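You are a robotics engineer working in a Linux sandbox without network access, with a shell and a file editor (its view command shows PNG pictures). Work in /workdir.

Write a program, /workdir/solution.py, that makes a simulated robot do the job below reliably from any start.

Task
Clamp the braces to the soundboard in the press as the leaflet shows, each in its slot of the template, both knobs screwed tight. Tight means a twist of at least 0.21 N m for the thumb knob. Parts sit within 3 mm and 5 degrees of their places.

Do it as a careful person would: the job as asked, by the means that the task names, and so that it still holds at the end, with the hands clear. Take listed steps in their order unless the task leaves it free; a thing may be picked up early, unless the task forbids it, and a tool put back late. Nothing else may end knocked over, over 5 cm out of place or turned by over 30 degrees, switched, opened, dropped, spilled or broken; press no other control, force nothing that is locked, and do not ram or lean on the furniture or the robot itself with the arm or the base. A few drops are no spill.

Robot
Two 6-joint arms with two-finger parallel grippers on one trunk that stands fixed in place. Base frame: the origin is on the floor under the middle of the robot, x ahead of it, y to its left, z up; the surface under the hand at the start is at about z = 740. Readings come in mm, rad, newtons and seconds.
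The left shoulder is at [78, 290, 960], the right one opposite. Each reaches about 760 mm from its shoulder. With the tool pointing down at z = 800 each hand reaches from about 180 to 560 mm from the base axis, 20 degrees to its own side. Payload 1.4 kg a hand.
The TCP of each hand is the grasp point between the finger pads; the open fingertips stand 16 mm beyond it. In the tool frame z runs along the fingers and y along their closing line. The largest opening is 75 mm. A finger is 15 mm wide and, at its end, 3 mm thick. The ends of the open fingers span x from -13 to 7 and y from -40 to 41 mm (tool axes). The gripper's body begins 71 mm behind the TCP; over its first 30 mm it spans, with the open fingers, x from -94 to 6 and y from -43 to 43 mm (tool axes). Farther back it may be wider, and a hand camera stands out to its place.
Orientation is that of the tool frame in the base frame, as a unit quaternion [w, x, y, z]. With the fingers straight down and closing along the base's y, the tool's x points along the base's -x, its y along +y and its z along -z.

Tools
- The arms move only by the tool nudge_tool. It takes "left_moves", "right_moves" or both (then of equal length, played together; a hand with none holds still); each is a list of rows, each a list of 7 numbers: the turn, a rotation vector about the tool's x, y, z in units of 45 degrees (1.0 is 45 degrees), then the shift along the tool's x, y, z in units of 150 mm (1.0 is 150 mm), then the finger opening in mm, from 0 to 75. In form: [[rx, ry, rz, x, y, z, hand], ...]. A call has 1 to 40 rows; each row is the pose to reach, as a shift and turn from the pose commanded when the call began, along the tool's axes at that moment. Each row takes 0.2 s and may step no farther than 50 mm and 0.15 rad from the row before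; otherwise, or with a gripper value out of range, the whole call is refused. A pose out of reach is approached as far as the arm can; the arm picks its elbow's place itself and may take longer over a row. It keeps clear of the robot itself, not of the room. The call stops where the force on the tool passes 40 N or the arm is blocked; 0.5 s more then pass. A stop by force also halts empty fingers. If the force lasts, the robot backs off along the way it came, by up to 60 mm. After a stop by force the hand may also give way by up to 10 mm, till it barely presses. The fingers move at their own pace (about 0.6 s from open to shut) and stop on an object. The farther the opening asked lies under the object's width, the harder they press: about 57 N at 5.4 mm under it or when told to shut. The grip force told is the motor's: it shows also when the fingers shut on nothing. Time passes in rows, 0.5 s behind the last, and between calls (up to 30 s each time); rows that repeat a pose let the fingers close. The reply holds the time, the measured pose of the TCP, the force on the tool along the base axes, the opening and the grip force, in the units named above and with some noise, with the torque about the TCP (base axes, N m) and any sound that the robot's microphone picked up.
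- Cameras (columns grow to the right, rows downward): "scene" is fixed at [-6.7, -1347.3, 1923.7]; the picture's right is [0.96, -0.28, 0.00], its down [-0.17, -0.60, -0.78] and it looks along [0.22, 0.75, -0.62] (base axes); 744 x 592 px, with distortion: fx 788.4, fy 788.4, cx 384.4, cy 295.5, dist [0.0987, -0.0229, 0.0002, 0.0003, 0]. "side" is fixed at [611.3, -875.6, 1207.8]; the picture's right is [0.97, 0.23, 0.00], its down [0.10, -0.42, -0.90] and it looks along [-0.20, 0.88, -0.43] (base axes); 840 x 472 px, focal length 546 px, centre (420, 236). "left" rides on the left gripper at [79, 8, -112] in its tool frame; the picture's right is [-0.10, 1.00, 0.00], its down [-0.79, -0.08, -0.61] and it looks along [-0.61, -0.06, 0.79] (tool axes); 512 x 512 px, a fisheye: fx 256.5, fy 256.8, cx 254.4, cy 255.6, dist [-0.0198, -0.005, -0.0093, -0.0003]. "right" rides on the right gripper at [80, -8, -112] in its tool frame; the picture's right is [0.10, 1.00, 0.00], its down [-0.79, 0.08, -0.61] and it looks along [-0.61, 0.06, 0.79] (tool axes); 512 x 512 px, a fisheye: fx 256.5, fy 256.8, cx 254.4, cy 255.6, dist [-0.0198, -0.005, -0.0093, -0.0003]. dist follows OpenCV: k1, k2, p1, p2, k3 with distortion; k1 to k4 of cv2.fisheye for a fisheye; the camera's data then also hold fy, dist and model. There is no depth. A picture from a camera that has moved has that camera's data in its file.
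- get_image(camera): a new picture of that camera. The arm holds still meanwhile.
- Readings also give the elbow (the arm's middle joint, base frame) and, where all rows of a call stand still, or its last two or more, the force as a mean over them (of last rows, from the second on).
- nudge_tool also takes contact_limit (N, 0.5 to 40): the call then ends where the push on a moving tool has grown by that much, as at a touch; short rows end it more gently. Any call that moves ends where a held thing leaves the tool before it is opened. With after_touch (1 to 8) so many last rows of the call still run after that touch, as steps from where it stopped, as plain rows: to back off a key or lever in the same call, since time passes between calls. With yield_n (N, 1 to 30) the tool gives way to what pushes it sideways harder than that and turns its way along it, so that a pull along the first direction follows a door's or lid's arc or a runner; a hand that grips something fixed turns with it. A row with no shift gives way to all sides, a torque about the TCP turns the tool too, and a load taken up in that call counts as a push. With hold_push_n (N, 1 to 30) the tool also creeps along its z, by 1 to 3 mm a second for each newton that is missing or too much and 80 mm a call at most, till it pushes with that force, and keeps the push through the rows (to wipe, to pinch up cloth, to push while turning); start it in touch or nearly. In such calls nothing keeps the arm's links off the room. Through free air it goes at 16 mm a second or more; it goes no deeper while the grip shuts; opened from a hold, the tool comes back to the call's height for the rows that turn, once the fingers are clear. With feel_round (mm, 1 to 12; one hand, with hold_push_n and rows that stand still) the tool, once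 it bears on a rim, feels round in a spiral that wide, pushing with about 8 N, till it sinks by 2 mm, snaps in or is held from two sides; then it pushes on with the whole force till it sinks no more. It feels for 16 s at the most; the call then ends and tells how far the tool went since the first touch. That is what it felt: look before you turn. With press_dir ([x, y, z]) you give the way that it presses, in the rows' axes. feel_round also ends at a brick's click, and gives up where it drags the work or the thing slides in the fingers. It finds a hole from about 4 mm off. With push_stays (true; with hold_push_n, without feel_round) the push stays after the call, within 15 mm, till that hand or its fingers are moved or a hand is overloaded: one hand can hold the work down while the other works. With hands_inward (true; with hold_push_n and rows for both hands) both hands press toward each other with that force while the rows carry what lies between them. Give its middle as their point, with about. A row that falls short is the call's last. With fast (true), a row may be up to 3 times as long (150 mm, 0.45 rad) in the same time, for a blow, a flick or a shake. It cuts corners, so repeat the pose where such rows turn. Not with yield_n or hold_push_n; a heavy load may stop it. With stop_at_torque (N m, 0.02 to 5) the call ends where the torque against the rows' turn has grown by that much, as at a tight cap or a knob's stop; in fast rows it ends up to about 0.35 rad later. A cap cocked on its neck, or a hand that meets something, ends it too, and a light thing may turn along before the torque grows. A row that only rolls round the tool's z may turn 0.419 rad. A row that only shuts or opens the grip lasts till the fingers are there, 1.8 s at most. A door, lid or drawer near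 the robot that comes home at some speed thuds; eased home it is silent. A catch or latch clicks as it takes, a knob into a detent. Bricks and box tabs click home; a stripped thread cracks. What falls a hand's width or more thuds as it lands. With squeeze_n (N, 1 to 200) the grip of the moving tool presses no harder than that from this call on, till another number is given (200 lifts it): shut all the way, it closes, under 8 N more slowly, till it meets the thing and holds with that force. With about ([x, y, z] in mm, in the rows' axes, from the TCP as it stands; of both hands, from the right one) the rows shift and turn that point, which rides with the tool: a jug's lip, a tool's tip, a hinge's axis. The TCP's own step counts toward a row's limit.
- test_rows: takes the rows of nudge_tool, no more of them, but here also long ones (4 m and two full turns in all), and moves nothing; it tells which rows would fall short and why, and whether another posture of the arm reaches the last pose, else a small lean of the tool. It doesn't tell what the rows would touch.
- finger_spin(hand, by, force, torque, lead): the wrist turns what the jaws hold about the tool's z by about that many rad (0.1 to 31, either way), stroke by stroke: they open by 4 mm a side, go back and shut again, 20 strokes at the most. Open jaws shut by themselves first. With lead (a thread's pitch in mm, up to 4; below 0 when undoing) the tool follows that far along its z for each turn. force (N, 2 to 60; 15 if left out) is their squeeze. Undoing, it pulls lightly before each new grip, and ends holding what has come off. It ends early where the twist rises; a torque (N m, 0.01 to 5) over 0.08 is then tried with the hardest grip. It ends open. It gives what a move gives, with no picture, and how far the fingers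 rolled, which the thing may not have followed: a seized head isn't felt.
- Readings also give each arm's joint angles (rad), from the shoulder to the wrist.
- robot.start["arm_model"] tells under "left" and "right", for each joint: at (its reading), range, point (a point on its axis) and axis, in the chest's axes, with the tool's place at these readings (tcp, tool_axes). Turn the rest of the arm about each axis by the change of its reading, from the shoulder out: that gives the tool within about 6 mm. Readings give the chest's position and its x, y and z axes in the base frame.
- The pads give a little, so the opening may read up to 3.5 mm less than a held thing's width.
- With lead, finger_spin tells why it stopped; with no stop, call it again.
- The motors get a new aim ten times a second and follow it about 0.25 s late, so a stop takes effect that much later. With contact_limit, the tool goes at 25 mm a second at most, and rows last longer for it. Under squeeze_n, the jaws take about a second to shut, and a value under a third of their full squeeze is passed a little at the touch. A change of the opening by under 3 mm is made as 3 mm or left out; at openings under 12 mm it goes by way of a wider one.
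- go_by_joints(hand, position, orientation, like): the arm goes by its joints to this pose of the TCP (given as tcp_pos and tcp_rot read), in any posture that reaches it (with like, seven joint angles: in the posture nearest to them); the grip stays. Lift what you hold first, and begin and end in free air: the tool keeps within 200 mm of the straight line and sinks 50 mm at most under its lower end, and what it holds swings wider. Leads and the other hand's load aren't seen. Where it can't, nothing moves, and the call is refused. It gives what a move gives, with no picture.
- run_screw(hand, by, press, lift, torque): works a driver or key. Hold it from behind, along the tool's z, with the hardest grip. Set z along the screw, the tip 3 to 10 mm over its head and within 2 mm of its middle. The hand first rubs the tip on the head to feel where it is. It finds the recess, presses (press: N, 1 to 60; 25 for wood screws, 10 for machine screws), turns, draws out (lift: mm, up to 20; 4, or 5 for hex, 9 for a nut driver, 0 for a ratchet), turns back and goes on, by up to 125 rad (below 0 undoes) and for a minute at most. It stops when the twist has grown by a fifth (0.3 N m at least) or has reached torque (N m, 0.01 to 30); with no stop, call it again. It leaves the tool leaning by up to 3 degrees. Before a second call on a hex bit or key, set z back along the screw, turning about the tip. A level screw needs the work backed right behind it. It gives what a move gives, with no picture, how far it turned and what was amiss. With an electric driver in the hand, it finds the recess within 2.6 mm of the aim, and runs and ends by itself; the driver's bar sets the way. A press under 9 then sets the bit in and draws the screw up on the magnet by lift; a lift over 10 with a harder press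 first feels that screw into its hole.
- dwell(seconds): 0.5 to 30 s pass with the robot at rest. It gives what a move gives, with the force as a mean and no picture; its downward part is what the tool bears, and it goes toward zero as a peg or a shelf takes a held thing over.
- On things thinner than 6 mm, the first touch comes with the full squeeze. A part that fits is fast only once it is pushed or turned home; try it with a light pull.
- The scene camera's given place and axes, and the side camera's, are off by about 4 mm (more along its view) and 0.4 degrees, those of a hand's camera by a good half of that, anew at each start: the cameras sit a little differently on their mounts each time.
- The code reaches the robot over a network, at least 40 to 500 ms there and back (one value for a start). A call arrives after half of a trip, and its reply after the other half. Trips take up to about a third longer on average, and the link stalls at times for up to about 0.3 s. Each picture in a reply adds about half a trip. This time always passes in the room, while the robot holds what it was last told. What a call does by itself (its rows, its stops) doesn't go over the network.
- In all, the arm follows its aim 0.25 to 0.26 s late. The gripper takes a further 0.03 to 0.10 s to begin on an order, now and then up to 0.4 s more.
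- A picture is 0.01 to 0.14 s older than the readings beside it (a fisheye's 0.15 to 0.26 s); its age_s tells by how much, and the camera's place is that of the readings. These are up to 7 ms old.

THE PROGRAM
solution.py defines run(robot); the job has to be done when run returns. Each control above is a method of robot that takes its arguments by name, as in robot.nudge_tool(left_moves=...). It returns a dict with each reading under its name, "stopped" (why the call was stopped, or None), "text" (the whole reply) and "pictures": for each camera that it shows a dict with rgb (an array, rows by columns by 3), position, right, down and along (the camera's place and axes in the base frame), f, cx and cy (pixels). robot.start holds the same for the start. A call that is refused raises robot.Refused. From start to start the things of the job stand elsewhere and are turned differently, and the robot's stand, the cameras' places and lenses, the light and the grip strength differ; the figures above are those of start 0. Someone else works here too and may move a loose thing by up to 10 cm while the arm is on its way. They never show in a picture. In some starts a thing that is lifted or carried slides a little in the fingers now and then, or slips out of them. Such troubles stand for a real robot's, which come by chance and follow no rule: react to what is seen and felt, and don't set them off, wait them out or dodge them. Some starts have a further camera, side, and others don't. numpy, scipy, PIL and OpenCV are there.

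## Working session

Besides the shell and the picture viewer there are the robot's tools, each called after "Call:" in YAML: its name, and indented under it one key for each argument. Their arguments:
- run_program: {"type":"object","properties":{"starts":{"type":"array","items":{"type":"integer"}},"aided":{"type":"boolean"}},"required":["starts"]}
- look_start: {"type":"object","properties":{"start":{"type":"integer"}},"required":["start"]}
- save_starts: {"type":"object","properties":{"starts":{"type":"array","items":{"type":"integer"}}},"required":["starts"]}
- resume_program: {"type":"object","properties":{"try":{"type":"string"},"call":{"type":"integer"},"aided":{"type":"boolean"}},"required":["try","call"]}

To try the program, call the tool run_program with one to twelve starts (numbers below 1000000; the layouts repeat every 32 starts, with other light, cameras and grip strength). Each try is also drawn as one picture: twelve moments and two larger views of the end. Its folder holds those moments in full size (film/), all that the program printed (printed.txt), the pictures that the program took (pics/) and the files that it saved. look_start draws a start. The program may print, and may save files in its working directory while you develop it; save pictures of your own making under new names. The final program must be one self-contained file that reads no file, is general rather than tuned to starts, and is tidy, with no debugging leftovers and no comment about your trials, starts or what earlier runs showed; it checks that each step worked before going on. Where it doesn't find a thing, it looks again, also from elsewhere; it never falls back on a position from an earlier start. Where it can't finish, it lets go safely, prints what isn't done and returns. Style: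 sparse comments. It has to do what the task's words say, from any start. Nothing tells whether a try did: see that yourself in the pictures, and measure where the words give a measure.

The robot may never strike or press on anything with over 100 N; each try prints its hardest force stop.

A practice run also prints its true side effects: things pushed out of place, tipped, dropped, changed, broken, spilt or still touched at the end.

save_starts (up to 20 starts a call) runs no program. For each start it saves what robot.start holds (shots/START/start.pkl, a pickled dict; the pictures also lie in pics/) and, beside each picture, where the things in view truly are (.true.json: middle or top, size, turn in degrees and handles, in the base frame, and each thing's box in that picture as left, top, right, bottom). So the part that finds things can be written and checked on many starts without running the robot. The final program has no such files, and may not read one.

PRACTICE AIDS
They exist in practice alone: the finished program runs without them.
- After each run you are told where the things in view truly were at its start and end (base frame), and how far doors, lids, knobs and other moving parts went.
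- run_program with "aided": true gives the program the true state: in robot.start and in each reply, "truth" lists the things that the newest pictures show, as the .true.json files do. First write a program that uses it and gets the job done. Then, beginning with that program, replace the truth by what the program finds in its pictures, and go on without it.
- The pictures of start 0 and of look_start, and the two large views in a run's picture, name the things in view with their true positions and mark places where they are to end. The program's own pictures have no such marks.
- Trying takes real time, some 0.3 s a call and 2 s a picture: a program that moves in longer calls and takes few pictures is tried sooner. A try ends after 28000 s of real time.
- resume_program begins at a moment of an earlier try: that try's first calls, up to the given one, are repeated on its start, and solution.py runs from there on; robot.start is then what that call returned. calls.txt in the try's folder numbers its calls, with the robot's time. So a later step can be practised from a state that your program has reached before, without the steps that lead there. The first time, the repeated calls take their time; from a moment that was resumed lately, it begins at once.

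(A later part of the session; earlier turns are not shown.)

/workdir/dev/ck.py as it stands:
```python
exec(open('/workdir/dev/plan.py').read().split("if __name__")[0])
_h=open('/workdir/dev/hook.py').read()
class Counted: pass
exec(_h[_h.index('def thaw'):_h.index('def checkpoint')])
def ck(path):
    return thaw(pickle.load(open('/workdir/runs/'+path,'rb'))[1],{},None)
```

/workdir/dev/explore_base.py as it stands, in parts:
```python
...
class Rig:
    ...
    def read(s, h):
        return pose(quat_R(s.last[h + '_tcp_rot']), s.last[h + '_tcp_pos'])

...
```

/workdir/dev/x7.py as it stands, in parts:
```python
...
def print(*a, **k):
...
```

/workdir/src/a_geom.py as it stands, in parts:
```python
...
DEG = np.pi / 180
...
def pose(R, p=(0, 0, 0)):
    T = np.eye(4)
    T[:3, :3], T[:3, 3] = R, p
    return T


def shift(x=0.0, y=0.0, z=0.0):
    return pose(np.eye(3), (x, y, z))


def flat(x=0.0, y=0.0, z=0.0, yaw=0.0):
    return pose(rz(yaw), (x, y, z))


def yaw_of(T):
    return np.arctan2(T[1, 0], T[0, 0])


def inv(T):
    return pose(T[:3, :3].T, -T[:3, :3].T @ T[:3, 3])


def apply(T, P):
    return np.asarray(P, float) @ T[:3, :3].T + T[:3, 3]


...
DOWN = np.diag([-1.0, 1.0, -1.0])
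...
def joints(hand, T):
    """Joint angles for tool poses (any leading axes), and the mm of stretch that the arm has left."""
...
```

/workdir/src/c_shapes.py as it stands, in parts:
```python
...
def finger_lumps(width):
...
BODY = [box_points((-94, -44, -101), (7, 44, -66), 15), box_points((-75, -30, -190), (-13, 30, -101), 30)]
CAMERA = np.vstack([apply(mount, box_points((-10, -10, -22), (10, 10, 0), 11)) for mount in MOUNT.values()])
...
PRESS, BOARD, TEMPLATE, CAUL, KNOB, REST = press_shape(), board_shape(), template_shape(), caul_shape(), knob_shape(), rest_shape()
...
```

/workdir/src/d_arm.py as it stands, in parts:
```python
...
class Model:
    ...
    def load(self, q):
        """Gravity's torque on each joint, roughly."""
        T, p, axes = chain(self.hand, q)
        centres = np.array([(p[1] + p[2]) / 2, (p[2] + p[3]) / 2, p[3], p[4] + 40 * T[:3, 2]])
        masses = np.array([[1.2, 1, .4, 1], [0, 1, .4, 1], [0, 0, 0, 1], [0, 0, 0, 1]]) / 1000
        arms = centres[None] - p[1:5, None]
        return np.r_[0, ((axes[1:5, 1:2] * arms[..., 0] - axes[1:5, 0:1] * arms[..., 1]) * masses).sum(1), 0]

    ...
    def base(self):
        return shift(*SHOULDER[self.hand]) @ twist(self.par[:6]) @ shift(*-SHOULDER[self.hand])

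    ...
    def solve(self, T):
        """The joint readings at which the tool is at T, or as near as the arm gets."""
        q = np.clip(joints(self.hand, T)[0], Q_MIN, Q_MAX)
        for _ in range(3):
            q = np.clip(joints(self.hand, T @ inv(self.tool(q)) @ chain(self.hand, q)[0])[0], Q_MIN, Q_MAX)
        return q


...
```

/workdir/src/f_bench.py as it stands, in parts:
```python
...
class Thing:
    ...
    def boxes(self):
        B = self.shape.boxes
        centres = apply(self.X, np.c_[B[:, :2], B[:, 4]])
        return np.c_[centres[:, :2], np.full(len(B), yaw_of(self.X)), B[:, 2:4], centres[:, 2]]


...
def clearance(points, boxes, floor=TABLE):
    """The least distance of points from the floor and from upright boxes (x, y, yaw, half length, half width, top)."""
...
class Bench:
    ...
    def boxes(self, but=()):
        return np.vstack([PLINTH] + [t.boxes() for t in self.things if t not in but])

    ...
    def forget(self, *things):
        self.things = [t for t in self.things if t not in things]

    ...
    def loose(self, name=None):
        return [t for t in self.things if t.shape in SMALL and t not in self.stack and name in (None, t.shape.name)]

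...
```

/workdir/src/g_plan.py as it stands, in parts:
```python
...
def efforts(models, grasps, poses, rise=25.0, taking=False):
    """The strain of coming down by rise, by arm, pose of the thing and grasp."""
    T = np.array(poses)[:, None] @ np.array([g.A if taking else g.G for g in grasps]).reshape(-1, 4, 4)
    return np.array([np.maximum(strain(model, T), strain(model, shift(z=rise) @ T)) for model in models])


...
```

```bash
cd /workdir; cat > dev/t413.py <<'E'
exec(open('/workdir/dev/st.py').read())
run=sys.argv[1]; R,get=load(run)
for c in R['calls']:
    if int(sys.argv[2])<=c[7]<=int(sys.argv[3]):
        T=c[8]; print(c[7],c[0],round(c[1]),'tcp',T[:3,3].round(),'tip',apply(T,(2,0,16)).round(),'tilt',round(np.degrees(np.arccos(-T[2,2]))),'q',np.degrees(c[2]).round(),'aim',np.degrees(c[3]).round(),'w',round(c[4]),'F',np.round(c[5]))
E
python3 dev/t413.py 063_start392 755 810 | cut -c1-230; sed -n 755,810p runs/063_start392/calls.txt | cut -c1-150 | head -5
```

```text
756 left 1409 tcp [708. 188. 842.] tip [718. 189. 829.] tilt 46 q [ 12.  69.  37.  24. 101.  10.] aim [12. 59. 55. 14. 91. -1.] w 75 F [-7.  2. -1.]
757 left 1410 tcp [711. 187. 846.] tip [721. 188. 834.] tilt 46 q [ 12.  69.  35.  25. 101.  10.] aim [ 12.  69.  36.  25. 101.  11.] w 75 F [ 2. -1. -0.]
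758 left 1411 tcp [711. 187. 846.] tip [721. 188. 834.] tilt 46 q [ 12.  69.  35.  25. 101.  10.] aim [ 12.  69.  36.  25. 101.  11.] w 75 F [ 2. -0.  0.]
760 left 1415 tcp [706. 183. 776.] tip [716. 185. 764.] tilt 45 q [ 14.  78.  32.  22. 109.  19.] aim [ 12.  69.  36.  25. 101.  11.] w 48 F [-12.   4.   0.]
761 left 1418 tcp [705. 182. 769.] tip [714. 185. 756.] tilt 44 q [ 14.  77.  34.  21. 109.  18.] aim [ 14.  79.  29.  24. 109.  19.] w 48 F [ 3. -1.  0.]
762 left 1420 tcp [714. 179. 793.] tip [724. 181. 781.] tilt 47 q [ 14.  76.  34.  20. 109.  19.] aim [ 14.  78.  32.  22. 109.  19.] w 48 F [-8.  3.  1.]
763 left 1423 tcp [715. 180. 794.] tip [725. 182. 781.] tilt 47 q [ 14.  76.  32.  21. 109.  19.] aim [ 14.  77.  34.  20. 109.  19.] w 48 F [-6.  1.  0.]
764 left 1426 tcp [706. 183. 768.] tip [715. 185. 755.] tilt 44 q [ 14.  79.  31.  23. 108.  19.] aim [ 14.  77.  34.  20. 109.  19.] w 48 F [ 5. -1. -0.]
765 left 1429 tcp [707. 181. 767.] tip [717. 183. 754.] tilt 45 q [ 14.  79.  32.  22. 108.  19.] aim [ 14.  78.  32.  22. 108.  19.] w 48 F [-9.  3.  4.]
766 left 1432 tcp [707. 181. 767.] tip [717. 183. 755.] tilt 45 q [ 14.  79.  32.  22. 108.  18.] aim [ 14.  81.  30.  22. 109.  19.] w 48 F [-8.  1.  2.]
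767 left 1434 tcp [707. 180. 767.] tip [716. 182. 754.] tilt 45 q [ 14.  79.  32.  21. 108.  18.] aim [ 14.  80.  31.  20. 108.  19.] w 48 F [-15.   4.   5.]
768 left 1437 tcp [708. 181. 767.] tip [717. 183. 755.] tilt 45 q [ 14.  79.  31.  22. 108.  18.] aim [ 14.  80.  31.  21. 108.  18.] w 48 F [4. 0. 3.]
769 left 1440 tcp [709. 180. 768.] tip [718. 182. 756.] tilt 45 q [ 14.  80.  31.  22. 108.  18.] aim [ 14.  80.  32.  20. 109.  19.] w 48 F [ 4. -1.  1.]
770 left 1443 tcp [698. 183. 752.] tip [707. 185. 739.] tilt 43 q [ 14.  79.  35.  21. 108.  18.] aim [ 14.  80.  31.  22. 108.  19.] w 48 F [ 8. -2. -1.]
771 left 1444 tcp [709. 180. 770.] tip [719. 183. 757.] tilt 45 q [ 14.  79.  33.  20. 108.  18.] aim [ 14.  79.  35.  21. 108.  18.] w 56 F [ 9. -2.  1.]
772 left 1449 tcp [716. 180. 850.] tip [726. 182. 838.] tilt 49 q [ 14.  71.  31.  25. 108.  18.] aim [ 14.  79.  35.  21. 108.  18.] w 56 F [-10.   2.  -0.]
773 left 1450 tcp [713. 181. 843.] tip [723. 183. 830.] tilt 48 q [ 14.  72.  30.  26. 108.  18.] aim [ 14.  76.  25.  30. 108.  18.] w 56 F [-1.  1.  0.]
774 left 1453 tcp [495.  23. 972.] tip [501.  20. 957.] tilt 31 q [33. 35. 61. 46. 90. -0.] aim [ 14.  71.  31.  25. 108.  18.] w 75 F [ 1. -2.  2.]
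776 left 1455 tcp [644. 192. 888.] tip [651. 191. 873.] tilt 33 q [11. 58. 41. 41. 90. -1.] aim [33. 36. 64. 44. 90. -0.] w 75 F [ 6. -1.  0.]
777 left 1456 tcp [645. 192. 888.] tip [652. 191. 874.] tilt 33 q [11. 58. 41. 41. 90. -1.] aim [11. 55. 43. 40. 91. -0.] w 75 F [ 5. -0.  0.]
779 left 1461 tcp [267. 509. 940.] tip [266. 507. 924.] tilt 1 q [-45.  13.  99.  62.  91.  -2.] aim [11. 55. 43. 40. 91. -0.] w 75 F [-2. -2. -1.]
780 right 1466 tcp [373.  13. 913.] tip [372.  13. 897.] tilt 3 q [45. 50. 47. 75. 90.  4.] aim [-44.  16.  95.  66.  91.   3.] w 75 F [-1. -0. -2.]
781 right 1467 tcp [374.  13. 913.] tip [373.  13. 897.] tilt 3 q [45. 50. 47. 75. 90.  4.] aim [45. 48. 46. 76. 90.  4.] w 75 F [-2. -1. -2.]
782 right 1468 tcp [374.  13. 913.] tip [373.  13. 897.] tilt 3 q [45. 50. 47. 75. 90.  4.] aim [45. 48. 46. 76. 90.  4.] w 75 F [-2. -1. -1.]
784 right 1473 tcp [ 268. -509.  940.] tip [ 266. -508.  924.] tilt 0 q [-44.  15.  96.  65.  92.   2.] aim [45. 48. 46. 76. 90.  4.] w 75 F [ 0. -0.  0.]
785 left 1478 tcp [691. 171. 834.] tip [700. 169. 821.] tilt 45 q [12. 62. 52. 16. 91.  1.] aim [-45.  14.  98.  62.  91.  -1.] w 75 F [ 6. -2.  0.]
787 left 1482 tcp [697. 189. 805.] tip [706. 190. 792.] tilt 41 q [ 12.  71.  38.  24. 100.   9.] aim [12. 60. 54. 14. 91. -0.] w 75 F [ 3. -1. -2.]
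788 left 1483 tcp [697. 189. 804.] tip [706. 189. 791.] tilt 41 q [12. 71. 39. 24. 99.  9.] aim [ 12.  69.  37.  23. 100.   9.] w 75 F [-0.  1. -3.]
789 left 1484 tcp [697. 189. 804.] tip [706. 189. 791.] tilt 41 q [12. 71. 39. 24. 99.  9.] aim [ 12.  69.  37.  23. 100.   9.] w 75 F [ 0. -0. -1.]
791 left 1488 tcp [710. 185. 757.] tip [720. 186. 744.] tilt 44 q [ 12.  78.  35.  17. 101.   9.] aim [ 12.  69.  37.  23. 100.   9.] w 47 F [-4.  1. -1.]
792 left 1491 tcp [708. 185. 760.] tip [717. 186. 747.] tilt 44 q [ 12.  77.  37.  17. 100.   9.] aim [ 12.  78.  34.  18. 100.   9.] w 47 F [-2.  1. -1.]
793 left 1493 tcp [716. 183. 778.] tip [726. 184. 765.] tilt 46 q [ 12.  76.  38.  16. 100.   9.] aim [ 12.  77.  35.  18. 100.   9.] w 47 F [-3.  2. -0.]
794 left 1496 tcp [716. 183. 760.] tip [725. 184. 747.] tilt 45 q [ 12.  80.  33.  18. 100.   9.] aim [ 12.  76.  37.  16. 100.   9.] w 47 F [ 0. -0.  0.]
795 left 1498 tcp [717. 183. 763.] tip [727. 183. 750.] tilt 45 q [ 12.  80.  33.  17. 100.   9.] aim [ 12.  79.  34.  16. 100.   9.] w 30 F [-1.  0.  0.]
796 left 1502 tcp [684. 190. 759.] tip [692. 191. 745.] tilt 37 q [ 12.  77.  34.  27. 100.   9.] aim [ 12.  79.  34.  16. 100.   9.] w 30 F [ 8. -2. -2.]
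797 left 1506 tcp [689. 189. 839.] tip [697. 190. 826.] tilt 40 q [ 12.  70.  32.  33. 100.   9.] aim [ 12.  77.  34.  27. 100.   9.] w 30 F [-6.  1.  0.]
798 left 1507 tcp [686. 190. 832.] tip [694. 190. 818.] tilt 39 q [ 12.  70.  32.  34. 100.   9.] aim [ 12.  75.  25.  38. 100.   9.] w 30 F [ 5. -1.  0.]
799 left 1508 tcp [650. 191. 850.] tip [657. 192. 836.] tilt 31 q [13. 67. 31. 45. 98.  7.] aim [ 12.  70.  32.  33. 100.   9.] w 30 F [ 5. -2.  0.]
800 left 1511 tcp [620. 197. 828.] tip [625. 199. 812.] tilt 24 q [13. 68. 33. 51. 99.  8.] aim [13. 67. 31. 45. 98.  7.] w 30 F [ 6. -1.  0.]
801 left 1515 tcp [609. 200. 877.] tip [614. 201. 862.] tilt 24 q [13. 63. 31. 57. 99.  8.] aim [13. 68. 33. 51. 99.  8.] w 30 F [ 7. -1.  0.]
802 left 1516 tcp [609. 200. 875.] tip [613. 201. 860.] tilt 24 q [13. 63. 32. 57. 99.  8.] aim [13. 66. 25. 61. 99.  8.] w 30 F [-1.  1. -1.]
803 left 1522 tcp [360.  18. 768.] tip [353.  11. 756.] tilt 44 q [  32.   47.   91.   45.   46. -102.] aim [13. 63. 31. 57. 99.  8.] w 30 F [ 0. -0. -1.]
804 left 1524 tcp [360.  14. 767.] tip [354.   7. 755.] tilt 44 q [  33.   47.   91.   44.   46. -102.] aim [  32.   46.   91.   45.   45. -103.] w 30 F [-0.  0. -0.]
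805 left 1525 tcp [360.  14. 762.] tip [354.   6. 750.] tilt 45 q [  32.   48.   92.   43.   45. -103.] aim [  33.   47.   91.   44.   46. -102.] w 30 F [-2.  0.  1.]
806 left 1526 tcp [360.  14. 762.] tip [354.   7. 750.] tilt 45 q [  32.   48.   92.   43.   45. -103.] aim [  32.   48.   92.   43.   45. -103.] w 30 F [-3.  0.  1.]
807 left 1527 tcp [360.  14. 762.] tip [354.   7. 750.] tilt 45 q [  32.   48.   92.   43.   45. -103.] aim [  32.   48.   91.   44.   45. -103.] w 40 F [-1.  0.  1.]
808 left 1530 tcp [363.  13. 801.] tip [356.   5. 788.] tilt 45 q [  32.   44.   89.   50.   45. -103.] aim [  32.   48.   91.   44.   45. -103.] w 40 F [ 2. -0.  0.]
809 left 1535 tcp [496.  26. 962.] tip [502.  23. 947.] tilt 31 q [32. 35. 65. 43. 90. -1.] aim [  32.   43.   89.   50.   45. -103.] w 75 F [-1.  1. -0.]
755 1404.2 s get_image
756 1409.0 s nudge_tool
757 1410.1 s dwell
758 1411.2 s dwell
759 1411.4 s get_image
```

```bash
cd /workdir; cat src/d_arm.py
```

```text
# The arms

class Model:
    """Where a hand truly is: the read chain with a displaced base, joint offsets, sag, gains and a camera mount."""
    DOUBT = np.r_[np.array([1, 1, 2]) * DEG, 8, 8, 8, np.array([2.5] * 5 + [1, 1, 4, 4] + [.2] * 6 + [.2] * 3) * DEG, .7, .7, .7]
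    PLAY = np.array([.13, .04, .04, .06, .13, .13]) * DEG

    def __init__(self, hand):
        self.hand, self.mount = hand, MOUNT[hand]
        self.par, self.cov = np.zeros(len(self.DOUBT)), np.diag(self.DOUBT ** 2)

    def load(self, q):
        """Gravity's torque on each joint, roughly."""
        T, p, axes = chain(self.hand, q)
        centres = np.array([(p[1] + p[2]) / 2, (p[2] + p[3]) / 2, p[3], p[4] + 40 * T[:3, 2]])
        masses = np.array([[1.2, 1, .4, 1], [0, 1, .4, 1], [0, 0, 0, 1], [0, 0, 0, 1]]) / 1000
        arms = centres[None] - p[1:5, None]
        return np.r_[0, ((axes[1:5, 1:2] * arms[..., 0] - axes[1:5, 0:1] * arms[..., 1]) * masses).sum(1), 0]

    def terms(self, q):
        return np.c_[np.eye(6)[:, 1:], np.diag(self.load(q))[:, 1:5], np.diag(q - [0, .8, 1.3, .7, 1.57, 0])]

    def base(self):
        return shift(*SHOULDER[self.hand]) @ twist(self.par[:6]) @ shift(*-SHOULDER[self.hand])

    def chain(self, q):
        T, p, axes = chain(self.hand, q + self.terms(q) @ self.par[6:-6])
        base = self.base()
        return base @ T, screws(apply(base, p), axes @ base[:3, :3].T)

    def tool(self, q):
        return self.chain(q)[0]

    def eye(self):
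        return self.mount @ twist(self.par[-6:])

    def camera(self, q):
        """The camera's pose, its derivatives by the parameters, and its scatter from play, as twists in the room."""
        T, S = self.chain(q)
        T = T @ self.eye()
        J = np.c_[adjoint(shift(*SHOULDER[self.hand])), S @ self.terms(q), adjoint(T)]
        return T, J, (S * self.PLAY ** 2) @ S.T + carried(spread(.04, .2), T)

    def solve(self, T):
        """The joint readings at which the tool is at T, or as near as the arm gets."""
        q = np.clip(joints(self.hand, T)[0], Q_MIN, Q_MAX)
        for _ in range(3):
            q = np.clip(joints(self.hand, T @ inv(self.tool(q)) @ chain(self.hand, q)[0])[0], Q_MIN, Q_MAX)
        return q


def calibrate(models, views, press):
    """Fits both arms' models and the press's place to views (hand, joints, fit, z); those with a z only tell level and height."""
    n = len(Model.DOUBT)
    prior = np.diag(np.r_[Model.DOUBT, Model.DOUBT, .3, 100, 100] ** -2.0)
    for _ in range(3):
        H, g = prior.copy(), -prior @ np.r_[models['left'].par, models['right'].par, 0, 0, 0]
        for hand, q, fit, z in views:
            T, J, scatter = models[hand].camera(q)
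            seen = T @ fit.C
            X = press if z is None else flat(*seen[:2, 3], z, yaw_of(seen))
            A = adjoint(inv(X))
            cov = A @ scatter @ A.T + np.linalg.inv(fit.info + np.linalg.inv(spread(20, 200)))
            if z is not None:
                cov += spread(np.array([.15, .15, 60]), [500, 500, .6])
            D = np.zeros((6, 2 * n + 3))
            D[:, (0 if hand == 'left' else n):][:, :n] = A @ J
            D[2:5, -3:] = -np.eye(3) * (z is None)
            r, W = untwist(inv(X) @ seen), np.linalg.inv(cov)
            predicted = cov + A @ J @ models[hand].cov @ J.T @ A.T
            W /= max(1, r @ np.linalg.solve(predicted, r) / 20)
            H += D.T @ W @ D
            g -= D.T @ W @ r
        cov = np.linalg.inv(H)
        x = cov @ g
        for hand, at in (('left', 0), ('right', n)):
            models[hand].par += x[at:at + n]
        press = press @ flat(x[-2], x[-1], 0, x[-3])
    cov = np.linalg.inv(H[:-3, :-3])
    models['left'].cov, models['right'].cov = cov[:n, :n], cov[n:, n:]
    return press


class Arm:
    """Moves one arm by its joints and leads each of them past its friction."""
    SCATTER = np.array([.1, .16, .26, .2, .13, .13]) * DEG
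    FRICTION, LOAD_FRICTION, SAG = np.array([[.49, .47, .69, .57, .76, .64], [0, .97, 0, 3.9, 5, 0], [0, .22, .22, .9, 5.5, 0]]) * DEG
    GIVE = np.array([0, .56, .85, 4.5, 4.6, 4.5]) * DEG / 1000
    SUBSETS = [np.array(s, bool) for s in itertools.product((0, 1), repeat=6)]

    def __init__(self, robot, hand):
        self.robot, self.hand, self.model = robot, hand, Model(hand)
        self.drag, self.bias = np.zeros(6), np.zeros(6)
        self.opening, self.held, self.fingers = 75.0, None, []
        self.gains = white_balance(Picture(robot.start['pictures'][hand]), hand)
        self.note(robot.start)
        self.aim = self.q.copy()

    def note(self, reply):
        q = np.array(reply[self.hand + '_joint angles'], float)[[0, 1, 3, 4, 5, 6]]
        T, points, axes = chain(self.hand, q)
        J = np.cross(axes, T[:3, 3] - points).T
        miss = reply[self.hand + '_tcp_pos'] - T[:3, 3]
        self.q = q + np.linalg.solve(J.T @ J + np.eye(6) * 300 ** 2, J.T @ miss)
        self.width = float(reply[self.hand + '_width'])
        self.force, self.torque = np.array(reply[self.hand + '_force']), np.array(reply[self.hand + '_ft_torque'])

    def tool(self):
        return self.model.tool(self.q)

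    def stretched(self):
        """Whether the elbow is so nearly straight that it is slow to take up a new aim."""
        return bool(self.q[2] < CRANK + 36 * DEG)

    def holds(self):
        return bool(self.held) and self.width > self.held.grasp.span - 5

    def twist_about(self, point):
        """The torque on the tool about the vertical through a point."""
        return self.torque[2] + np.cross(self.tool()[:3, 3] - point, self.force)[2] / 1000

    def anchor(self):
        """Sets the commanded pose to the present one; only in free air."""
        q = np.clip(self.q, Q_MIN, Q_MAX)
        T = chain(self.hand, q)[0]
        x, y, z, w = Rotation.from_matrix(T[:3, :3]).as_quat().tolist()
        self.note(self.robot.go_by_joints(hand=self.hand, position=T[:3, 3].tolist(), orientation=[w, x, y, z], like=np.insert(q, 2, 0).tolist()))
        self.aim = q

    def send(self, aims, pace=1.0, **options):
        """Plays joint aims, with rows in between where a step would be too long."""
        path, last = [], self.aim
        for aim in np.clip(aims, Q_MIN, Q_MAX):
            poses = [chain(self.hand, q)[0] for q in np.linspace(last, aim, 5)]
            steps = np.array([untwist(inv(a) @ b) for a, b in zip(poses, poses[1:])])
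            n = 4 * max(np.linalg.norm(steps[:, :3], axis=1).max() / .135, np.linalg.norm(steps[:, 3:], axis=1).max() / 44) / pace
            path += list(np.linspace(last, aim, int(n) + 2)[1:])
            last = aim
        while path:
            back, rows = inv(chain(self.hand, self.aim)[0]), []
            for q in path[:40]:
                x = untwist(back @ chain(self.hand, q)[0])
                if np.linalg.norm(x[:3]) > 2.9:
                    break
                rows.append([*(x[:3] / (45 * DEG)).tolist(), *(x[3:] / 150).tolist(), float(self.opening)])
            reply = self.robot.nudge_tool(**{self.hand + '_moves': rows}, **options)
            self.note(reply)
            self.aim, path = path[len(rows) - 1], path[len(rows):]
            if reply['stopped'] or 'out of reach' in reply['text']:
                self.aim = self.q.copy()
                raise Trouble(f"the {self.hand} arm was stopped: {reply['stopped'] or 'out of reach'}")

    def led(self, q, way=0):
        """The aim that drags the joints to q while they move the given way, or rests them there."""
        load = self.model.load(q)
        aim = q + way * (self.FRICTION + self.LOAD_FRICTION * np.abs(load) + self.drag) - self.SAG * load + self.bias
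        if self.held:
            T, points, axes = chain(self.hand, q)
            aim += self.GIVE * self.held.shape.weight * np.cross(axes, (T @ self.held.X)[:3, 3] - points)[:, 2]
        return aim

    def leading(self, path):
        """Aims for joint waypoints, with the friction taken up beforehand."""
        aims, last = [], self.q
        for q in path:
            way = np.sign(q - last) * (np.abs(q - last) > .02 * DEG)
            aims += [self.led(last + (q - last) * .02, way), self.led(q, way)]
            last = q
        return aims, way

    def follow(self, path, pace, learn=True):
        start, (aims, way), repeats = self.q, self.leading(path), 3 if self.stretched() else 1
        self.send(aims + [aims[-1]] * repeats + [self.led(path[-1])] * repeats, pace)
        if learn:
            stuck = np.abs(self.q - start) < .3 * np.abs(path[-1] - start)
            miss = np.clip(path[-1] - self.q + .15 * DEG * way * stuck, -.5 * DEG, .5 * DEG)
            self.drag = np.clip(self.drag + .12 * miss * way, -.25 * DEG, .6 * DEG)
            self.bias = np.clip(self.bias + .18 * miss * np.abs(way), -DEG, DEG)

    def relax(self):
        """Stops pushing on whatever is in the way."""
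        self.send([self.led(self.q)] * 2)

    def line(self, T, step=25.0):
        start = self.tool()
        turn, move = rvec(T[:3, :3] @ start[:3, :3].T), T[:3, 3] - start[:3, 3]
        n = 1 + int(max(np.linalg.norm(move) / step, np.linalg.norm(turn) / .2))
        return [self.model.solve(pose(rot(turn * k / n) @ start[:3, :3], start[:3, 3] + move * k / n)) for k in range(1, n + 1)]

    def rise(self, height, pace=.25):
        self.follow(self.line(shift(z=height) @ self.tool()), pace)

    def dipped(self, q, depth):
        """The joint angles that put the tool lower by the shoulder alone."""
        T, S = self.model.chain(q)
        return q - np.eye(6)[1] * depth / (adjoint(shift(*-T[:3, 3])) @ S)[5, 1]

    def motion(self, points):
        """Where points of the tool's frame are, how they move with the joints, and how the tool turns."""
        T, S = self.model.chain(self.q)
        P = apply(T, points)
        return P, np.stack([S[3:] + np.cross(S[:3].T, p).T for p in P]), S[:3]

    def mend(self, measure, within, tries):
        """Creeps, by the joints that do it best, till the error is small; measure gives it with its derivative."""
        for k in range(tries):
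            error, J = measure()
            if np.linalg.norm(error) < within * (1 + .6 * k / tries):
                break
            options = []
            for use in self.SUBSETS[1:]:
                step = np.zeros(6)
                step[use] = np.linalg.solve(J[:, use].T @ J[:, use] + np.eye(use.sum()) * 60, J[:, use].T @ error)
                step = np.clip(self.q + step, Q_MIN, Q_MAX) - self.q
                options.append((np.sum((error - J @ step) ** 2) + .6 * np.sum((J[:, use] * self.SCATTER[use]) ** 2), step))
            left, step = min(options, key=lambda o: o[0])
            if left > error @ error:
                break
            self.follow([self.q + step], .3)

    def settle(self, goal, within, weights=(.4, .4, .5, 1, 1, .8), tries=4):
        """Brings the fingertips to their place; the weights are per degree and per mm."""
        tip, W = np.array([[0, 0, 12.0]]), np.asarray(weights) / [DEG, DEG, DEG, 1, 1, 1]

        def measure():
            P, J, turn = self.motion(tip)
            return W * np.r_[rvec(goal[:3, :3] @ self.tool()[:3, :3].T), (apply(goal, tip) - P)[0]], W[:, None] * np.vstack([turn, J[0]])

        self.mend(measure, within, tries)

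    def grip(self, opening, **options):
        self.opening = float(np.clip(opening, 0, 75))
        self.send([self.aim if self.stretched() else self.led(self.q)] * 2, **options)

    def look(self):
        """A picture from this hand's camera, with the gripper masked."""
        for _ in range(6 * self.stretched()):
            q = self.q
            self.note(self.robot.dwell(seconds=.5))
            if np.abs(self.q - q).max() < .2 * DEG:
                break
        pic = Picture(self.robot.get_image(camera=self.hand)['pictures'][self.hand], self.gains)
        pic.q, pic.hand = self.q.copy(), self.hand
        if self.width > 70 and len(self.fingers) < 7:
            self.learn_mount(pic)
        self.place_camera(pic)
        return pic.without(pic.shadow(finger_lumps(self.width) + BODY, inv(self.model.mount), 2))

    def place_camera(self, pic):
        pic.T, J, scatter = self.model.camera(pic.q)
        pic.cov = J @ self.model.cov @ J.T + scatter

    def learn_mount(self, pic):
        def displaced(by):
            return Fit(pic, finger_edges(self.width), shift(*by) @ inv(mount), carried(spread(.2, 1.7), mount))

        mount = MOUNT[self.hand]
        fit = max((displaced(UP * z) for z in (0, 4, -4, 8, -8, 12, -12)), key=lambda f: f.share)
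        fit = displaced((fit.C @ mount)[:3, 3])
        if fit.share > .7:
            self.fingers.append(untwist(mount @ fit.C))
            self.model.mount = inv(twist(np.median(self.fingers, 0))) @ mount
```

```bash
cd /workdir; sed -n 216,221p runs/063_start392/log.txt | cut -c1-200; python3 dev/t413.py 063_start392 833 863 | cut -c1-230; grep -n "CRANK\|Q_MIN =\|Q_MIN," src/a_geom.py; sed -n '/^def joints/,/^def /p' src/a_geom.py
```

```text
[1591s c835 p195] took @346,1 lean 0 knob right tilt 25 [0.   0.   9.93] span 30 width 29.8 calls 14
[1607s c844 p196]    mend 7 [-9.17 -5.9  -5.03  1.71  0.    0.07]
[1620s c852 p197]    mend 7 [-9.5  -5.73 -5.57  1.98  0.5   0.24]
[1633s c860 p198]    mend 7 [-8.73 -5.22 -4.64  2.12  1.04  0.31]
[1633s c861 p199]    keys [11.06  7.22 -2.2  11.98  5.04  6.06] shares [0.86, 0.11, 0.25, 0.14, 0.92]
[1635s c862 p199]    rub True [12.5  5.8  1.7]: [12.5  5.8  1.7]
833 right 1587 tcp [350.   6. 760.] tip [354.  10. 745.] tilt 26 q [ 48.  36. 112.   1.  93.   4.] aim [ 47.  35. 111.   3.  92.   4.] w 30 F [ 0. -0.  6.]
834 right 1591 tcp [346.   1. 811.] tip [350.   5. 796.] tilt 26 q [ 48.  28. 111.  12.  93.   4.] aim [ 47.  35. 112.   2.  92.   4.] w 30 F [-0. -0. -0.]
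836 right 1594 tcp [ 552. -154.  827.] tip [ 556. -152.  812.] tilt 24 q [17. 47. 74. 31. 92.  5.] aim [ 47.  27. 109.  13.  92.   4.] w 30 F [3. 0. 0.]
838 right 1596 tcp [ 549. -151.  828.] tip [ 554. -149.  813.] tilt 25 q [17. 46. 75. 29. 91.  5.] aim [17. 46. 71. 32. 92.  5.] w 30 F [ 1. -0.  0.]
839 right 1598 tcp [ 549. -150.  825.] tip [ 554. -149.  809.] tilt 25 q [17. 46. 77. 28. 91.  6.] aim [17. 46. 73. 29. 90.  6.] w 30 F [3. 1. 3.]
840 right 1600 tcp [ 549. -148.  825.] tip [ 554. -146.  810.] tilt 26 q [17. 45. 78. 26. 90.  6.] aim [17. 45. 75. 27. 90.  6.] w 30 F [2. 1. 0.]
841 right 1602 tcp [ 549. -149.  824.] tip [ 554. -147.  809.] tilt 27 q [17. 44. 80. 25. 90.  5.] aim [17. 44. 76. 26. 90.  6.] w 30 F [0. 0. 0.]
842 right 1604 tcp [ 549. -150.  824.] tip [ 554. -148.  809.] tilt 28 q [17. 44. 81. 23. 90.  4.] aim [17. 44. 78. 24. 90.  6.] w 30 F [-2.  0. -1.]
843 right 1605 tcp [ 549. -149.  824.] tip [ 554. -147.  809.] tilt 28 q [17. 43. 81. 23. 90.  5.] aim [17. 43. 79. 23. 90.  5.] w 30 F [2. 1. 2.]
844 right 1607 tcp [ 549. -150.  824.] tip [ 554. -148.  809.] tilt 29 q [17. 43. 83. 21. 90.  4.] aim [17. 43. 80. 21. 90.  5.] w 30 F [2. 1. 1.]
846 right 1609 tcp [ 548. -150.  823.] tip [ 554. -148.  808.] tilt 30 q [17. 42. 84. 20. 91.  5.] aim [17. 42. 81. 20. 90.  5.] w 30 F [ 0. -1.  1.]
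847 right 1611 tcp [ 548. -150.  823.] tip [ 554. -148.  809.] tilt 30 q [17. 42. 86. 18. 91.  5.] aim [17. 42. 82. 18. 91.  5.] w 30 F [-2. -0.  0.]
848 right 1613 tcp [ 548. -149.  823.] tip [ 554. -147.  808.] tilt 31 q [18. 41. 87. 17. 91.  5.] aim [17. 41. 84. 17. 91.  5.] w 30 F [0. 1. 0.]
849 right 1615 tcp [ 548. -149.  823.] tip [ 554. -147.  808.] tilt 32 q [18. 41. 88. 15. 91.  4.] aim [17. 41. 85. 15. 91.  5.] w 30 F [ 1. -0.  2.]
850 right 1617 tcp [ 547. -150.  822.] tip [ 554. -148.  808.] tilt 32 q [18. 40. 89. 14. 91.  4.] aim [17. 40. 86. 14. 91.  5.] w 30 F [0. 1. 2.]
851 right 1618 tcp [ 547. -150.  822.] tip [ 554. -148.  808.] tilt 33 q [18. 40. 90. 12. 92.  4.] aim [17. 40. 87. 12. 92.  5.] w 30 F [ 0. -1.  3.]
852 right 1620 tcp [ 547. -151.  822.] tip [ 554. -149.  807.] tilt 34 q [18. 39. 92. 10. 92.  4.] aim [17. 39. 89. 11. 92.  4.] w 30 F [-2. -1.  0.]
854 right 1622 tcp [ 547. -151.  822.] tip [ 554. -149.  807.] tilt 35 q [18. 39. 93.  9. 92.  3.] aim [18. 39. 90.  9. 92.  4.] w 30 F [0. 1. 2.]
855 right 1624 tcp [ 547. -151.  821.] tip [ 554. -149.  807.] tilt 35 q [18. 38. 94.  8. 92.  3.] aim [18. 38. 92.  7. 92.  4.] w 30 F [-1. -0.  2.]
856 right 1626 tcp [ 547. -151.  821.] tip [ 554. -149.  807.] tilt 36 q [18. 38. 95.  7. 92.  3.] aim [18. 38. 92.  6. 92.  3.] w 30 F [-3. -1.  0.]
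857 right 1628 tcp [ 546. -150.  821.] tip [ 554. -148.  807.] tilt 37 q [18. 38. 96.  6. 93.  3.] aim [18. 38. 93.  5. 93.  3.] w 30 F [-0.  0.  1.]
858 right 1630 tcp [ 546. -151.  820.] tip [ 554. -149.  807.] tilt 37 q [18. 37. 97.  4. 93.  2.] aim [18. 37. 94.  3. 93.  3.] w 30 F [-0. -0.  2.]
859 right 1632 tcp [ 546. -152.  820.] tip [ 554. -150.  806.] tilt 38 q [18. 37. 98.  2. 93.  2.] aim [18. 37. 95.  2. 93.  3.] w 30 F [-4. -1.  0.]
860 right 1633 tcp [ 546. -152.  820.] tip [ 554. -150.  806.] tilt 39 q [18. 37. 99.  1. 93.  1.] aim [18. 37. 96.  0. 94.  3.] w 30 F [-1.  0.  3.]
862 right 1635 tcp [ 545. -151.  820.] tip [ 554. -149.  806.] tilt 39 q [ 18.  37. 100.   1.  93.   1.] aim [18. 36. 98. -2. 93.  2.] w 30 F [2. 1. 1.]
863 right 1641 tcp [ 550. -149.  823.] tip [ 554. -148.  808.] tilt 25 q [18. 46. 75. 29. 94.  6.] aim [18. 36. 99. -0. 93.  2.] w 30 F [-7. -3.  5.]
139:CRANK = float(np.arctan2(60, 245))
141:Q_MIN = np.array([-2.583, -1.536, 0.035, -1.536, 0.035, -2.059]) + .02
143:Q_MIN[2] = CRANK + .2
183:    q = [-s * a, lift, bend + CRANK, pitch + np.pi - lift - bend - CRANK, np.pi / 2 + s * roll, s * spin]
def joints(hand, T):
    """Joint angles for tool poses (any leading axes), and the mm of stretch that the arm has left."""
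    s = SIDE[hand]
    R = T[..., :3, :3]
    w = T[..., :3, 3] - R @ TOOL - SHOULDER[hand]
    a = np.arctan2(w[..., 1], w[..., 0])
    c, n = np.cos(a)[..., None], np.sin(a)[..., None]
    out, across = c * R[..., 0, :] + n * R[..., 1, :], c * R[..., 1, :] - n * R[..., 0, :]
    pitch = np.arctan2(-out[..., 2], -R[..., 2, 2])
    roll = np.arcsin(np.clip(across[..., 2], -1, 1))
    spin = np.arctan2(-across[..., 0], across[..., 1])
    u = np.hypot(w[..., 0], w[..., 1]) - 20 + WRIST * np.sin(pitch)
    v = w[..., 2] + WRIST * np.cos(pitch)
    d = np.hypot(u, v)
    bend = np.arccos(np.clip((d * d - UPPER ** 2 - FORE ** 2) / (2 * UPPER * FORE), -1, np.cos(.2)))
    lift = np.arctan2(u, v) - np.arctan2(FORE * np.sin(bend), UPPER + FORE * np.cos(bend))
    q = [-s * a, lift, bend + CRANK, pitch + np.pi - lift - bend - CRANK, np.pi / 2 + s * roll, s * spin]
    return np.stack(q, -1), UPPER + FORE - d


def screws(points, axes):
```

```bash
cd /workdir; cat dev/ck.py; cat > dev/t414.py <<'E'
exec(open('/workdir/dev/st.py').read())
b=ck('063_start392/ck_13.pkl'); b.__class__=Job
print([(t.shape.name,t.X[:3,3].round()) for t in b.things])
b.forget(*b.loose())
for xy in ((713,186),(715,188),(717,182)):
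    X=flat(*xy,738.4,3.08)
    G=KNOB.grasps+KNOB.rough
    st=efforts(b.models[:1],G,[shift(z=1.6)@X],taking=True)[0,0]
    for g,s in zip(G,st):
        if np.isfinite(s):
            T=shift(z=1.6)@X@g.A; q,spare=joints('left',inv(b.models[0].base())@T)
            parts=[round(clearance(apply(T,p),b.boxes()),1) for p in (np.vstack(finger_lumps(g.opening)),np.vstack(BODY),CAMERA)]
            print(xy,g.tilt,g.low,round(yaw_of(T@pose(DOWN))/DEG),round(s,1),round(g.cost,1),round(spare,1),parts,np.degrees(b.models[0].solve(T)).round())
E
python3 dev/t414.py
```

```text
exec(open('/workdir/dev/plan.py').read().split("if __name__")[0])
_h=open('/workdir/dev/hook.py').read()
class Counted: pass
exec(_h[_h.index('def thaw'):_h.index('def checkpoint')])
def ck(path):
    return thaw(pickle.load(open('/workdir/runs/'+path,'rb'))[1],{},None)
[('press', array([571., -12., 764.])), ('rest', array([ 488., -284.,  740.])), ('rest', array([488., 288., 740.])), ('soundboard', array([571., -12., 764.])), ('template', array([571., -12., 766.])), ('knob', array([713., 183., 739.])), ('holder', array([ 494., -414.,  740.])), ('cross brace', array([571.,  76., 766.])), ('cross brace', array([571.,  -2., 766.])), ('fan brace', array([605., -57., 766.])), ('fan brace', array([571., -57., 766.])), ('fan brace', array([537., -57., 766.])), ('tail block', array([ 571., -112.,  766.])), ('caul', array([571., -12., 782.])), ('knob', array([571., 119., 800.]))]
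(713, 186) 50 6 -44 3.8 1.7 10.4 [np.float64(6.0), np.float64(58.5), np.float64(22.0)] [  4.  76.  41.  14.  61. -29.]
(713, 186) 52 8 -44 2.2 3.9 16.2 [np.float64(8.0), np.float64(58.5), np.float64(18.9)] [  4.  74.  46.   9.  60. -28.]
(713, 186) 54 8 -44 1.5 4.0 21.8 [np.float64(8.0), np.float64(56.2), np.float64(13.2)] [  4.  73.  51.   4.  58. -27.]
(713, 186) 45 6 -34 5.3 1.4 7.8 [np.float64(6.0), np.float64(50.7), np.float64(16.9)] [  7.  77.  38.  18.  71. -21.]
(713, 186) 50 6 -34 1.3 1.7 24.4 [np.float64(6.0), np.float64(48.3), np.float64(6.6)] [  6.  71.  53.   3.  69. -20.]
(713, 186) 52 8 -34 0.9 3.9 30.7 [np.float64(8.0), np.float64(48.7), np.float64(6.3)] [  6.  69.  57.  -1.  68. -19.]
(713, 186) 54 8 -34 0.7 4.0 36.8 [np.float64(8.0), np.float64(47.8), np.float64(6.2)] [  5.  68.  61.  -6.  67. -19.]
(713, 186) 45 6 -24 2.3 1.4 16.0 [np.float64(6.0), np.float64(44.0), np.float64(14.0)] [  8.  73.  46.  11.  79. -12.]
(713, 186) 50 6 -24 0.8 1.7 33.6 [np.float64(6.0), np.float64(40.1), np.float64(2.3)] [  8.  68.  59.  -3.  78. -12.]
(713, 186) 52 8 -24 0.6 3.9 40.2 [np.float64(8.0), np.float64(40.2), np.float64(2.0)] [  8.  67.  63.  -7.  77. -11.]
(713, 186) 54 8 -24 0.5 4.0 46.5 [np.float64(8.0), np.float64(38.6), np.float64(1.3)] [  7.  66.  67. -12.  77. -11.]
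(713, 186) 45 6 -14 1.8 1.4 19.8 [np.float64(6.0), np.float64(40.4), np.float64(15.8)] [10. 71. 50.  8. 87. -4.]
(713, 186) 50 6 -14 0.7 1.7 37.8 [np.float64(6.0), np.float64(35.4), np.float64(4.7)] [10. 67. 62. -5. 87. -4.]
(713, 186) 52 8 -14 0.5 3.9 44.6 [np.float64(8.0), np.float64(35.2), np.float64(4.6)] [10. 66. 66. -9. 87. -4.]
(713, 186) 54 8 -14 0.4 4.0 51.0 [np.float64(8.0), np.float64(33.1), np.float64(4.6)] [ 10.  65.  69. -14.  87.  -4.]
(713, 186) 45 6 -4 1.9 1.4 19.1 [np.float64(6.0), np.float64(40.0), np.float64(27.6)] [11. 72. 49.  8. 95.  4.]
(713, 186) 50 6 -4 0.7 1.7 37.0 [np.float64(6.0), np.float64(34.7), np.float64(22.0)] [12. 67. 61. -5. 96.  4.]
(713, 186) 52 8 -4 0.5 3.9 43.8 [np.float64(8.0), np.float64(34.5), np.float64(18.9)] [12. 66. 65. -9. 96.  4.]
(713, 186) 54 8 -4 0.4 4.0 50.2 [np.float64(8.0), np.float64(32.2), np.float64(13.2)] [ 12.  65.  69. -14.  96.   4.]
(713, 186) 45 6 6 2.8 1.4 14.0 [np.float64(6.0), np.float64(40.0), np.float64(0.6)] [ 13.  74.  44.  12. 103.  13.]
(713, 186) 50 6 6 0.9 1.7 31.3 [np.float64(6.0), np.float64(34.7), np.float64(-0.5)] [ 14.  69.  58.  -1. 105.  12.]
(713, 186) 52 8 6 0.7 3.9 37.9 [np.float64(8.0), np.float64(34.5), np.float64(-3.4)] [ 14.  67.  62.  -6. 106.  11.]
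(713, 186) 54 8 6 0.5 4.0 44.1 [np.float64(8.0), np.float64(32.2), np.float64(-4.4)] [ 14.  66.  65. -10. 106.  11.]
(713, 186) 45 6 16 8.4 1.4 4.4 [np.float64(6.0), np.float64(40.0), np.float64(-14.6)] [ 15.  79.  33.  21. 111.  22.]
(713, 186) 50 6 16 1.6 1.7 20.7 [np.float64(6.0), np.float64(34.7), np.float64(-13.3)] [ 15.  72.  50.   6. 114.  20.]
(713, 186) 52 8 16 1.1 3.9 26.8 [np.float64(8.0), np.float64(34.0), np.float64(-12.9)] [ 16.  70.  55.   1. 114.  20.]
(713, 186) 54 8 16 0.8 4.0 32.8 [np.float64(8.0), np.float64(30.1), np.float64(-12.7)] [ 16.  69.  59.  -3. 115.  19.]
(713, 186) 50 6 26 7.0 1.7 5.1 [np.float64(6.0), np.float64(34.7), np.float64(-16.9)] [ 17.  80.  34.  19. 121.  30.]
(713, 186) 52 8 26 3.6 3.9 10.7 [np.float64(8.0), np.float64(34.5), np.float64(-17.0)] [ 17.  76.  41.  13. 123.  29.]
(713, 186) 54 8 26 2.2 4.0 16.1 [np.float64(8.0), np.float64(32.2), np.float64(-17.0)] [ 17.  74.  46.   8. 124.  28.]
(715, 188) 50 6 -44 4.6 1.7 8.4 [np.float64(6.0), np.float64(58.7), np.float64(22.0)] [  4.  78.  38.  15.  61. -29.]
(715, 188) 52 8 -44 2.6 3.9 14.2 [np.float64(8.0), np.float64(58.5), np.float64(18.9)] [  4.  75.  45.  10.  59. -28.]
(715, 188) 54 8 -44 1.7 4.0 19.8 [np.float64(8.0), np.float64(56.2), np.float64(13.2)] [  3.  73.  49.   4.  58. -28.]
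(715, 188) 45 6 -34 6.7 1.4 5.9 [np.float64(6.0), np.float64(51.9), np.float64(18.0)] [  6.  78.  35.  19.  71. -21.]
(715, 188) 50 6 -34 1.4 1.7 22.6 [np.float64(6.0), np.float64(49.7), np.float64(8.6)] [  6.  71.  52.   4.  69. -20.]
(715, 188) 52 8 -34 1.0 3.9 28.9 [np.float64(8.0), np.float64(50.2), np.float64(8.3)] [  5.  70.  56.  -1.  68. -19.]
(715, 188) 54 8 -34 0.7 4.0 34.9 [np.float64(8.0), np.float64(49.3), np.float64(8.2)] [  5.  69.  60.  -5.  67. -19.]
(715, 188) 45 6 -24 2.7 1.4 14.3 [np.float64(6.0), np.float64(44.8), np.float64(14.7)] [  8.  74.  45.  11.  79. -13.]
(715, 188) 50 6 -24 0.9 1.7 31.8 [np.float64(6.0), np.float64(41.1), np.float64(2.9)] [  8.  69.  58.  -2.  77. -12.]
(715, 188) 52 8 -24 0.6 3.9 38.4 [np.float64(8.0), np.float64(41.3), np.float64(2.7)] [  7.  67.  62.  -7.  77. -11.]
(715, 188) 54 8 -24 0.5 4.0 44.7 [np.float64(8.0), np.float64(39.7), np.float64(1.8)] [  7.  66.  66. -11.  77. -11.]
(715, 188) 45 6 -14 2.0 1.4 18.2 [np.float64(6.0), np.float64(40.8), np.float64(15.5)] [10. 72. 48.  9. 87. -4.]
(715, 188) 50 6 -14 0.7 1.7 36.1 [np.float64(6.0), np.float64(35.8), np.float64(2.9)] [ 9. 67. 61. -5. 87. -4.]
(715, 188) 52 8 -14 0.5 3.9 42.9 [np.float64(8.0), np.float64(35.7), np.float64(2.7)] [ 9. 66. 65. -9. 86. -4.]
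(715, 188) 54 8 -14 0.4 4.0 49.3 [np.float64(8.0), np.float64(33.6), np.float64(2.6)] [  9.  65.  68. -14.  86.  -4.]
(715, 188) 45 6 -4 2.1 1.4 17.6 [np.float64(6.0), np.float64(40.0), np.float64(29.4)] [11. 72. 48.  9. 95.  4.]
(715, 188) 50 6 -4 0.7 1.7 35.5 [np.float64(6.0), np.float64(34.7), np.float64(22.0)] [11. 68. 60. -4. 96.  4.]
(715, 188) 52 8 -4 0.5 3.9 42.2 [np.float64(8.0), np.float64(34.5), np.float64(18.9)] [11. 66. 64. -9. 96.  4.]
(715, 188) 54 8 -4 0.4 4.0 48.7 [np.float64(8.0), np.float64(32.2), np.float64(13.2)] [ 12.  65.  68. -13.  96.   4.]
(715, 188) 45 6 6 3.2 1.4 12.5 [np.float64(6.0), np.float64(40.0), np.float64(0.9)] [ 13.  74.  43.  13. 103.  13.]
(715, 188) 50 6 6 0.9 1.7 29.9 [np.float64(6.0), np.float64(34.7), np.float64(-0.1)] [ 13.  69.  57.  -1. 105.  12.]
(715, 188) 52 8 6 0.7 3.9 36.4 [np.float64(8.0), np.float64(34.5), np.float64(-2.4)] [ 13.  68.  61.  -5. 105.  11.]
(715, 188) 54 8 6 0.5 4.0 42.7 [np.float64(8.0), np.float64(32.2), np.float64(-2.4)] [ 14.  67.  65. -10. 106.  11.]
(715, 188) 50 6 16 1.8 1.7 19.3 [np.float64(6.0), np.float64(34.7), np.float64(-15.3)] [ 15.  73.  49.   7. 113.  20.]
(715, 188) 52 8 16 1.2 3.9 25.5 [np.float64(8.0), np.float64(34.5), np.float64(-14.9)] [ 15.  71.  54.   2. 114.  20.]
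(715, 188) 54 8 16 0.9 4.0 31.4 [np.float64(8.0), np.float64(31.8), np.float64(-14.7)] [ 16.  69.  58.  -3. 115.  19.]
(715, 188) 50 6 26 8.4 1.7 3.9 [np.float64(6.0), np.float64(34.7), np.float64(-15.6)] [ 17.  81.  32.  20. 121.  30.]
(715, 188) 52 8 26 4.1 3.9 9.5 [np.float64(8.0), np.float64(34.5), np.float64(-16.2)] [ 17.  77.  40.  14. 123.  29.]
(715, 188) 54 8 26 2.4 4.0 14.9 [np.float64(8.0), np.float64(32.2), np.float64(-16.8)] [ 17.  75.  45.   9. 124.  28.]
(717, 182) 50 6 -44 6.0 1.7 6.2 [np.float64(6.0), np.float64(55.4), np.float64(22.0)] [  5.  79.  35.  16.  61. -29.]
(717, 182) 52 8 -44 3.1 3.9 12.1 [np.float64(8.0), np.float64(56.1), np.float64(18.9)] [  4.  76.  42.  10.  60. -28.]
(717, 182) 54 8 -44 1.9 4.0 17.7 [np.float64(8.0), np.float64(55.6), np.float64(13.2)] [  4.  74.  48.   5.  59. -27.]
(717, 182) 50 6 -34 1.7 1.7 20.1 [np.float64(6.0), np.float64(45.6), np.float64(10.5)] [  6.  72.  50.   5.  69. -20.]
(717, 182) 52 8 -34 1.1 3.9 26.4 [np.float64(8.0), np.float64(46.0), np.float64(10.2)] [  6.  71.  55.  -0.  68. -19.]
(717, 182) 54 8 -34 0.8 4.0 32.5 [np.float64(8.0), np.float64(44.9), np.float64(10.1)] [  6.  69.  59.  -5.  68. -18.]
(717, 182) 45 6 -24 3.5 1.4 11.6 [np.float64(6.0), np.float64(42.5), np.float64(15.5)] [  8.  75.  42.  13.  79. -12.]
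(717, 182) 50 6 -24 1.0 1.7 29.1 [np.float64(6.0), np.float64(38.2), np.float64(6.2)] [  8.  69.  56.  -1.  78. -11.]
(717, 182) 52 8 -24 0.7 3.9 35.8 [np.float64(8.0), np.float64(38.3), np.float64(5.9)] [  8.  68.  61.  -6.  77. -11.]
(717, 182) 54 8 -24 0.6 4.0 42.1 [np.float64(8.0), np.float64(36.5), np.float64(5.2)] [  8.  67.  64. -10.  77. -11.]
(717, 182) 45 6 -14 2.5 1.4 15.2 [np.float64(6.0), np.float64(40.0), np.float64(18.1)] [10. 73. 46. 10. 87. -4.]
(717, 182) 50 6 -14 0.8 1.7 33.2 [np.float64(6.0), np.float64(34.8), np.float64(9.2)] [10. 68. 59. -4. 87. -4.]
(717, 182) 52 8 -14 0.6 3.9 40.0 [np.float64(8.0), np.float64(34.6), np.float64(9.0)] [10. 67. 63. -8. 87. -3.]
(717, 182) 54 8 -14 0.5 4.0 46.4 [np.float64(8.0), np.float64(32.4), np.float64(8.9)] [ 10.  66.  67. -13.  87.  -3.]
(717, 182) 45 6 -4 2.7 1.4 14.4 [np.float64(6.0), np.float64(40.0), np.float64(23.8)] [12. 74. 45. 11. 96.  5.]
(717, 182) 50 6 -4 0.8 1.7 32.3 [np.float64(6.0), np.float64(34.7), np.float64(20.9)] [12. 69. 58. -3. 96.  4.]
(717, 182) 52 8 -4 0.6 3.9 39.0 [np.float64(8.0), np.float64(34.5), np.float64(18.9)] [12. 67. 63. -8. 96.  4.]
(717, 182) 54 8 -4 0.5 4.0 45.5 [np.float64(8.0), np.float64(32.2), np.float64(13.2)] [ 12.  66.  66. -12.  97.   4.]
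(717, 182) 45 6 6 4.5 1.4 9.1 [np.float64(6.0), np.float64(40.0), np.float64(-3.2)] [ 13.  76.  39.  15. 104.  13.]
(717, 182) 50 6 6 1.1 1.7 26.5 [np.float64(6.0), np.float64(34.7), np.float64(-3.4)] [ 14.  70.  55.   1. 105.  12.]
(717, 182) 52 8 6 0.8 3.9 33.0 [np.float64(8.0), np.float64(34.5), np.float64(-3.6)] [ 14.  69.  59.  -4. 106.  12.]
(717, 182) 54 8 6 0.6 4.0 39.3 [np.float64(8.0), np.float64(32.2), np.float64(-8.4)] [ 14.  67.  63.  -9. 106.  11.]
(717, 182) 50 6 16 2.3 1.7 15.7 [np.float64(6.0), np.float64(34.7), np.float64(-16.8)] [ 16.  74.  46.   8. 114.  21.]
(717, 182) 52 8 16 1.5 3.9 21.9 [np.float64(8.0), np.float64(34.5), np.float64(-16.9)] [ 16.  72.  51.   3. 115.  20.]
(717, 182) 54 8 16 1.0 4.0 27.8 [np.float64(8.0), np.float64(30.7), np.float64(-16.7)] [ 16.  71.  55.  -2. 116.  19.]
(717, 182) 52 8 26 6.4 3.9 5.6 [np.float64(8.0), np.float64(34.5), np.float64(-16.9)] [ 17.  80.  35.  17. 123.  29.]
(717, 182) 54 8 26 3.4 4.0 11.0 [np.float64(8.0), np.float64(32.2), np.float64(-17.0)] [ 18.  77.  41.  11. 124.  28.]
```

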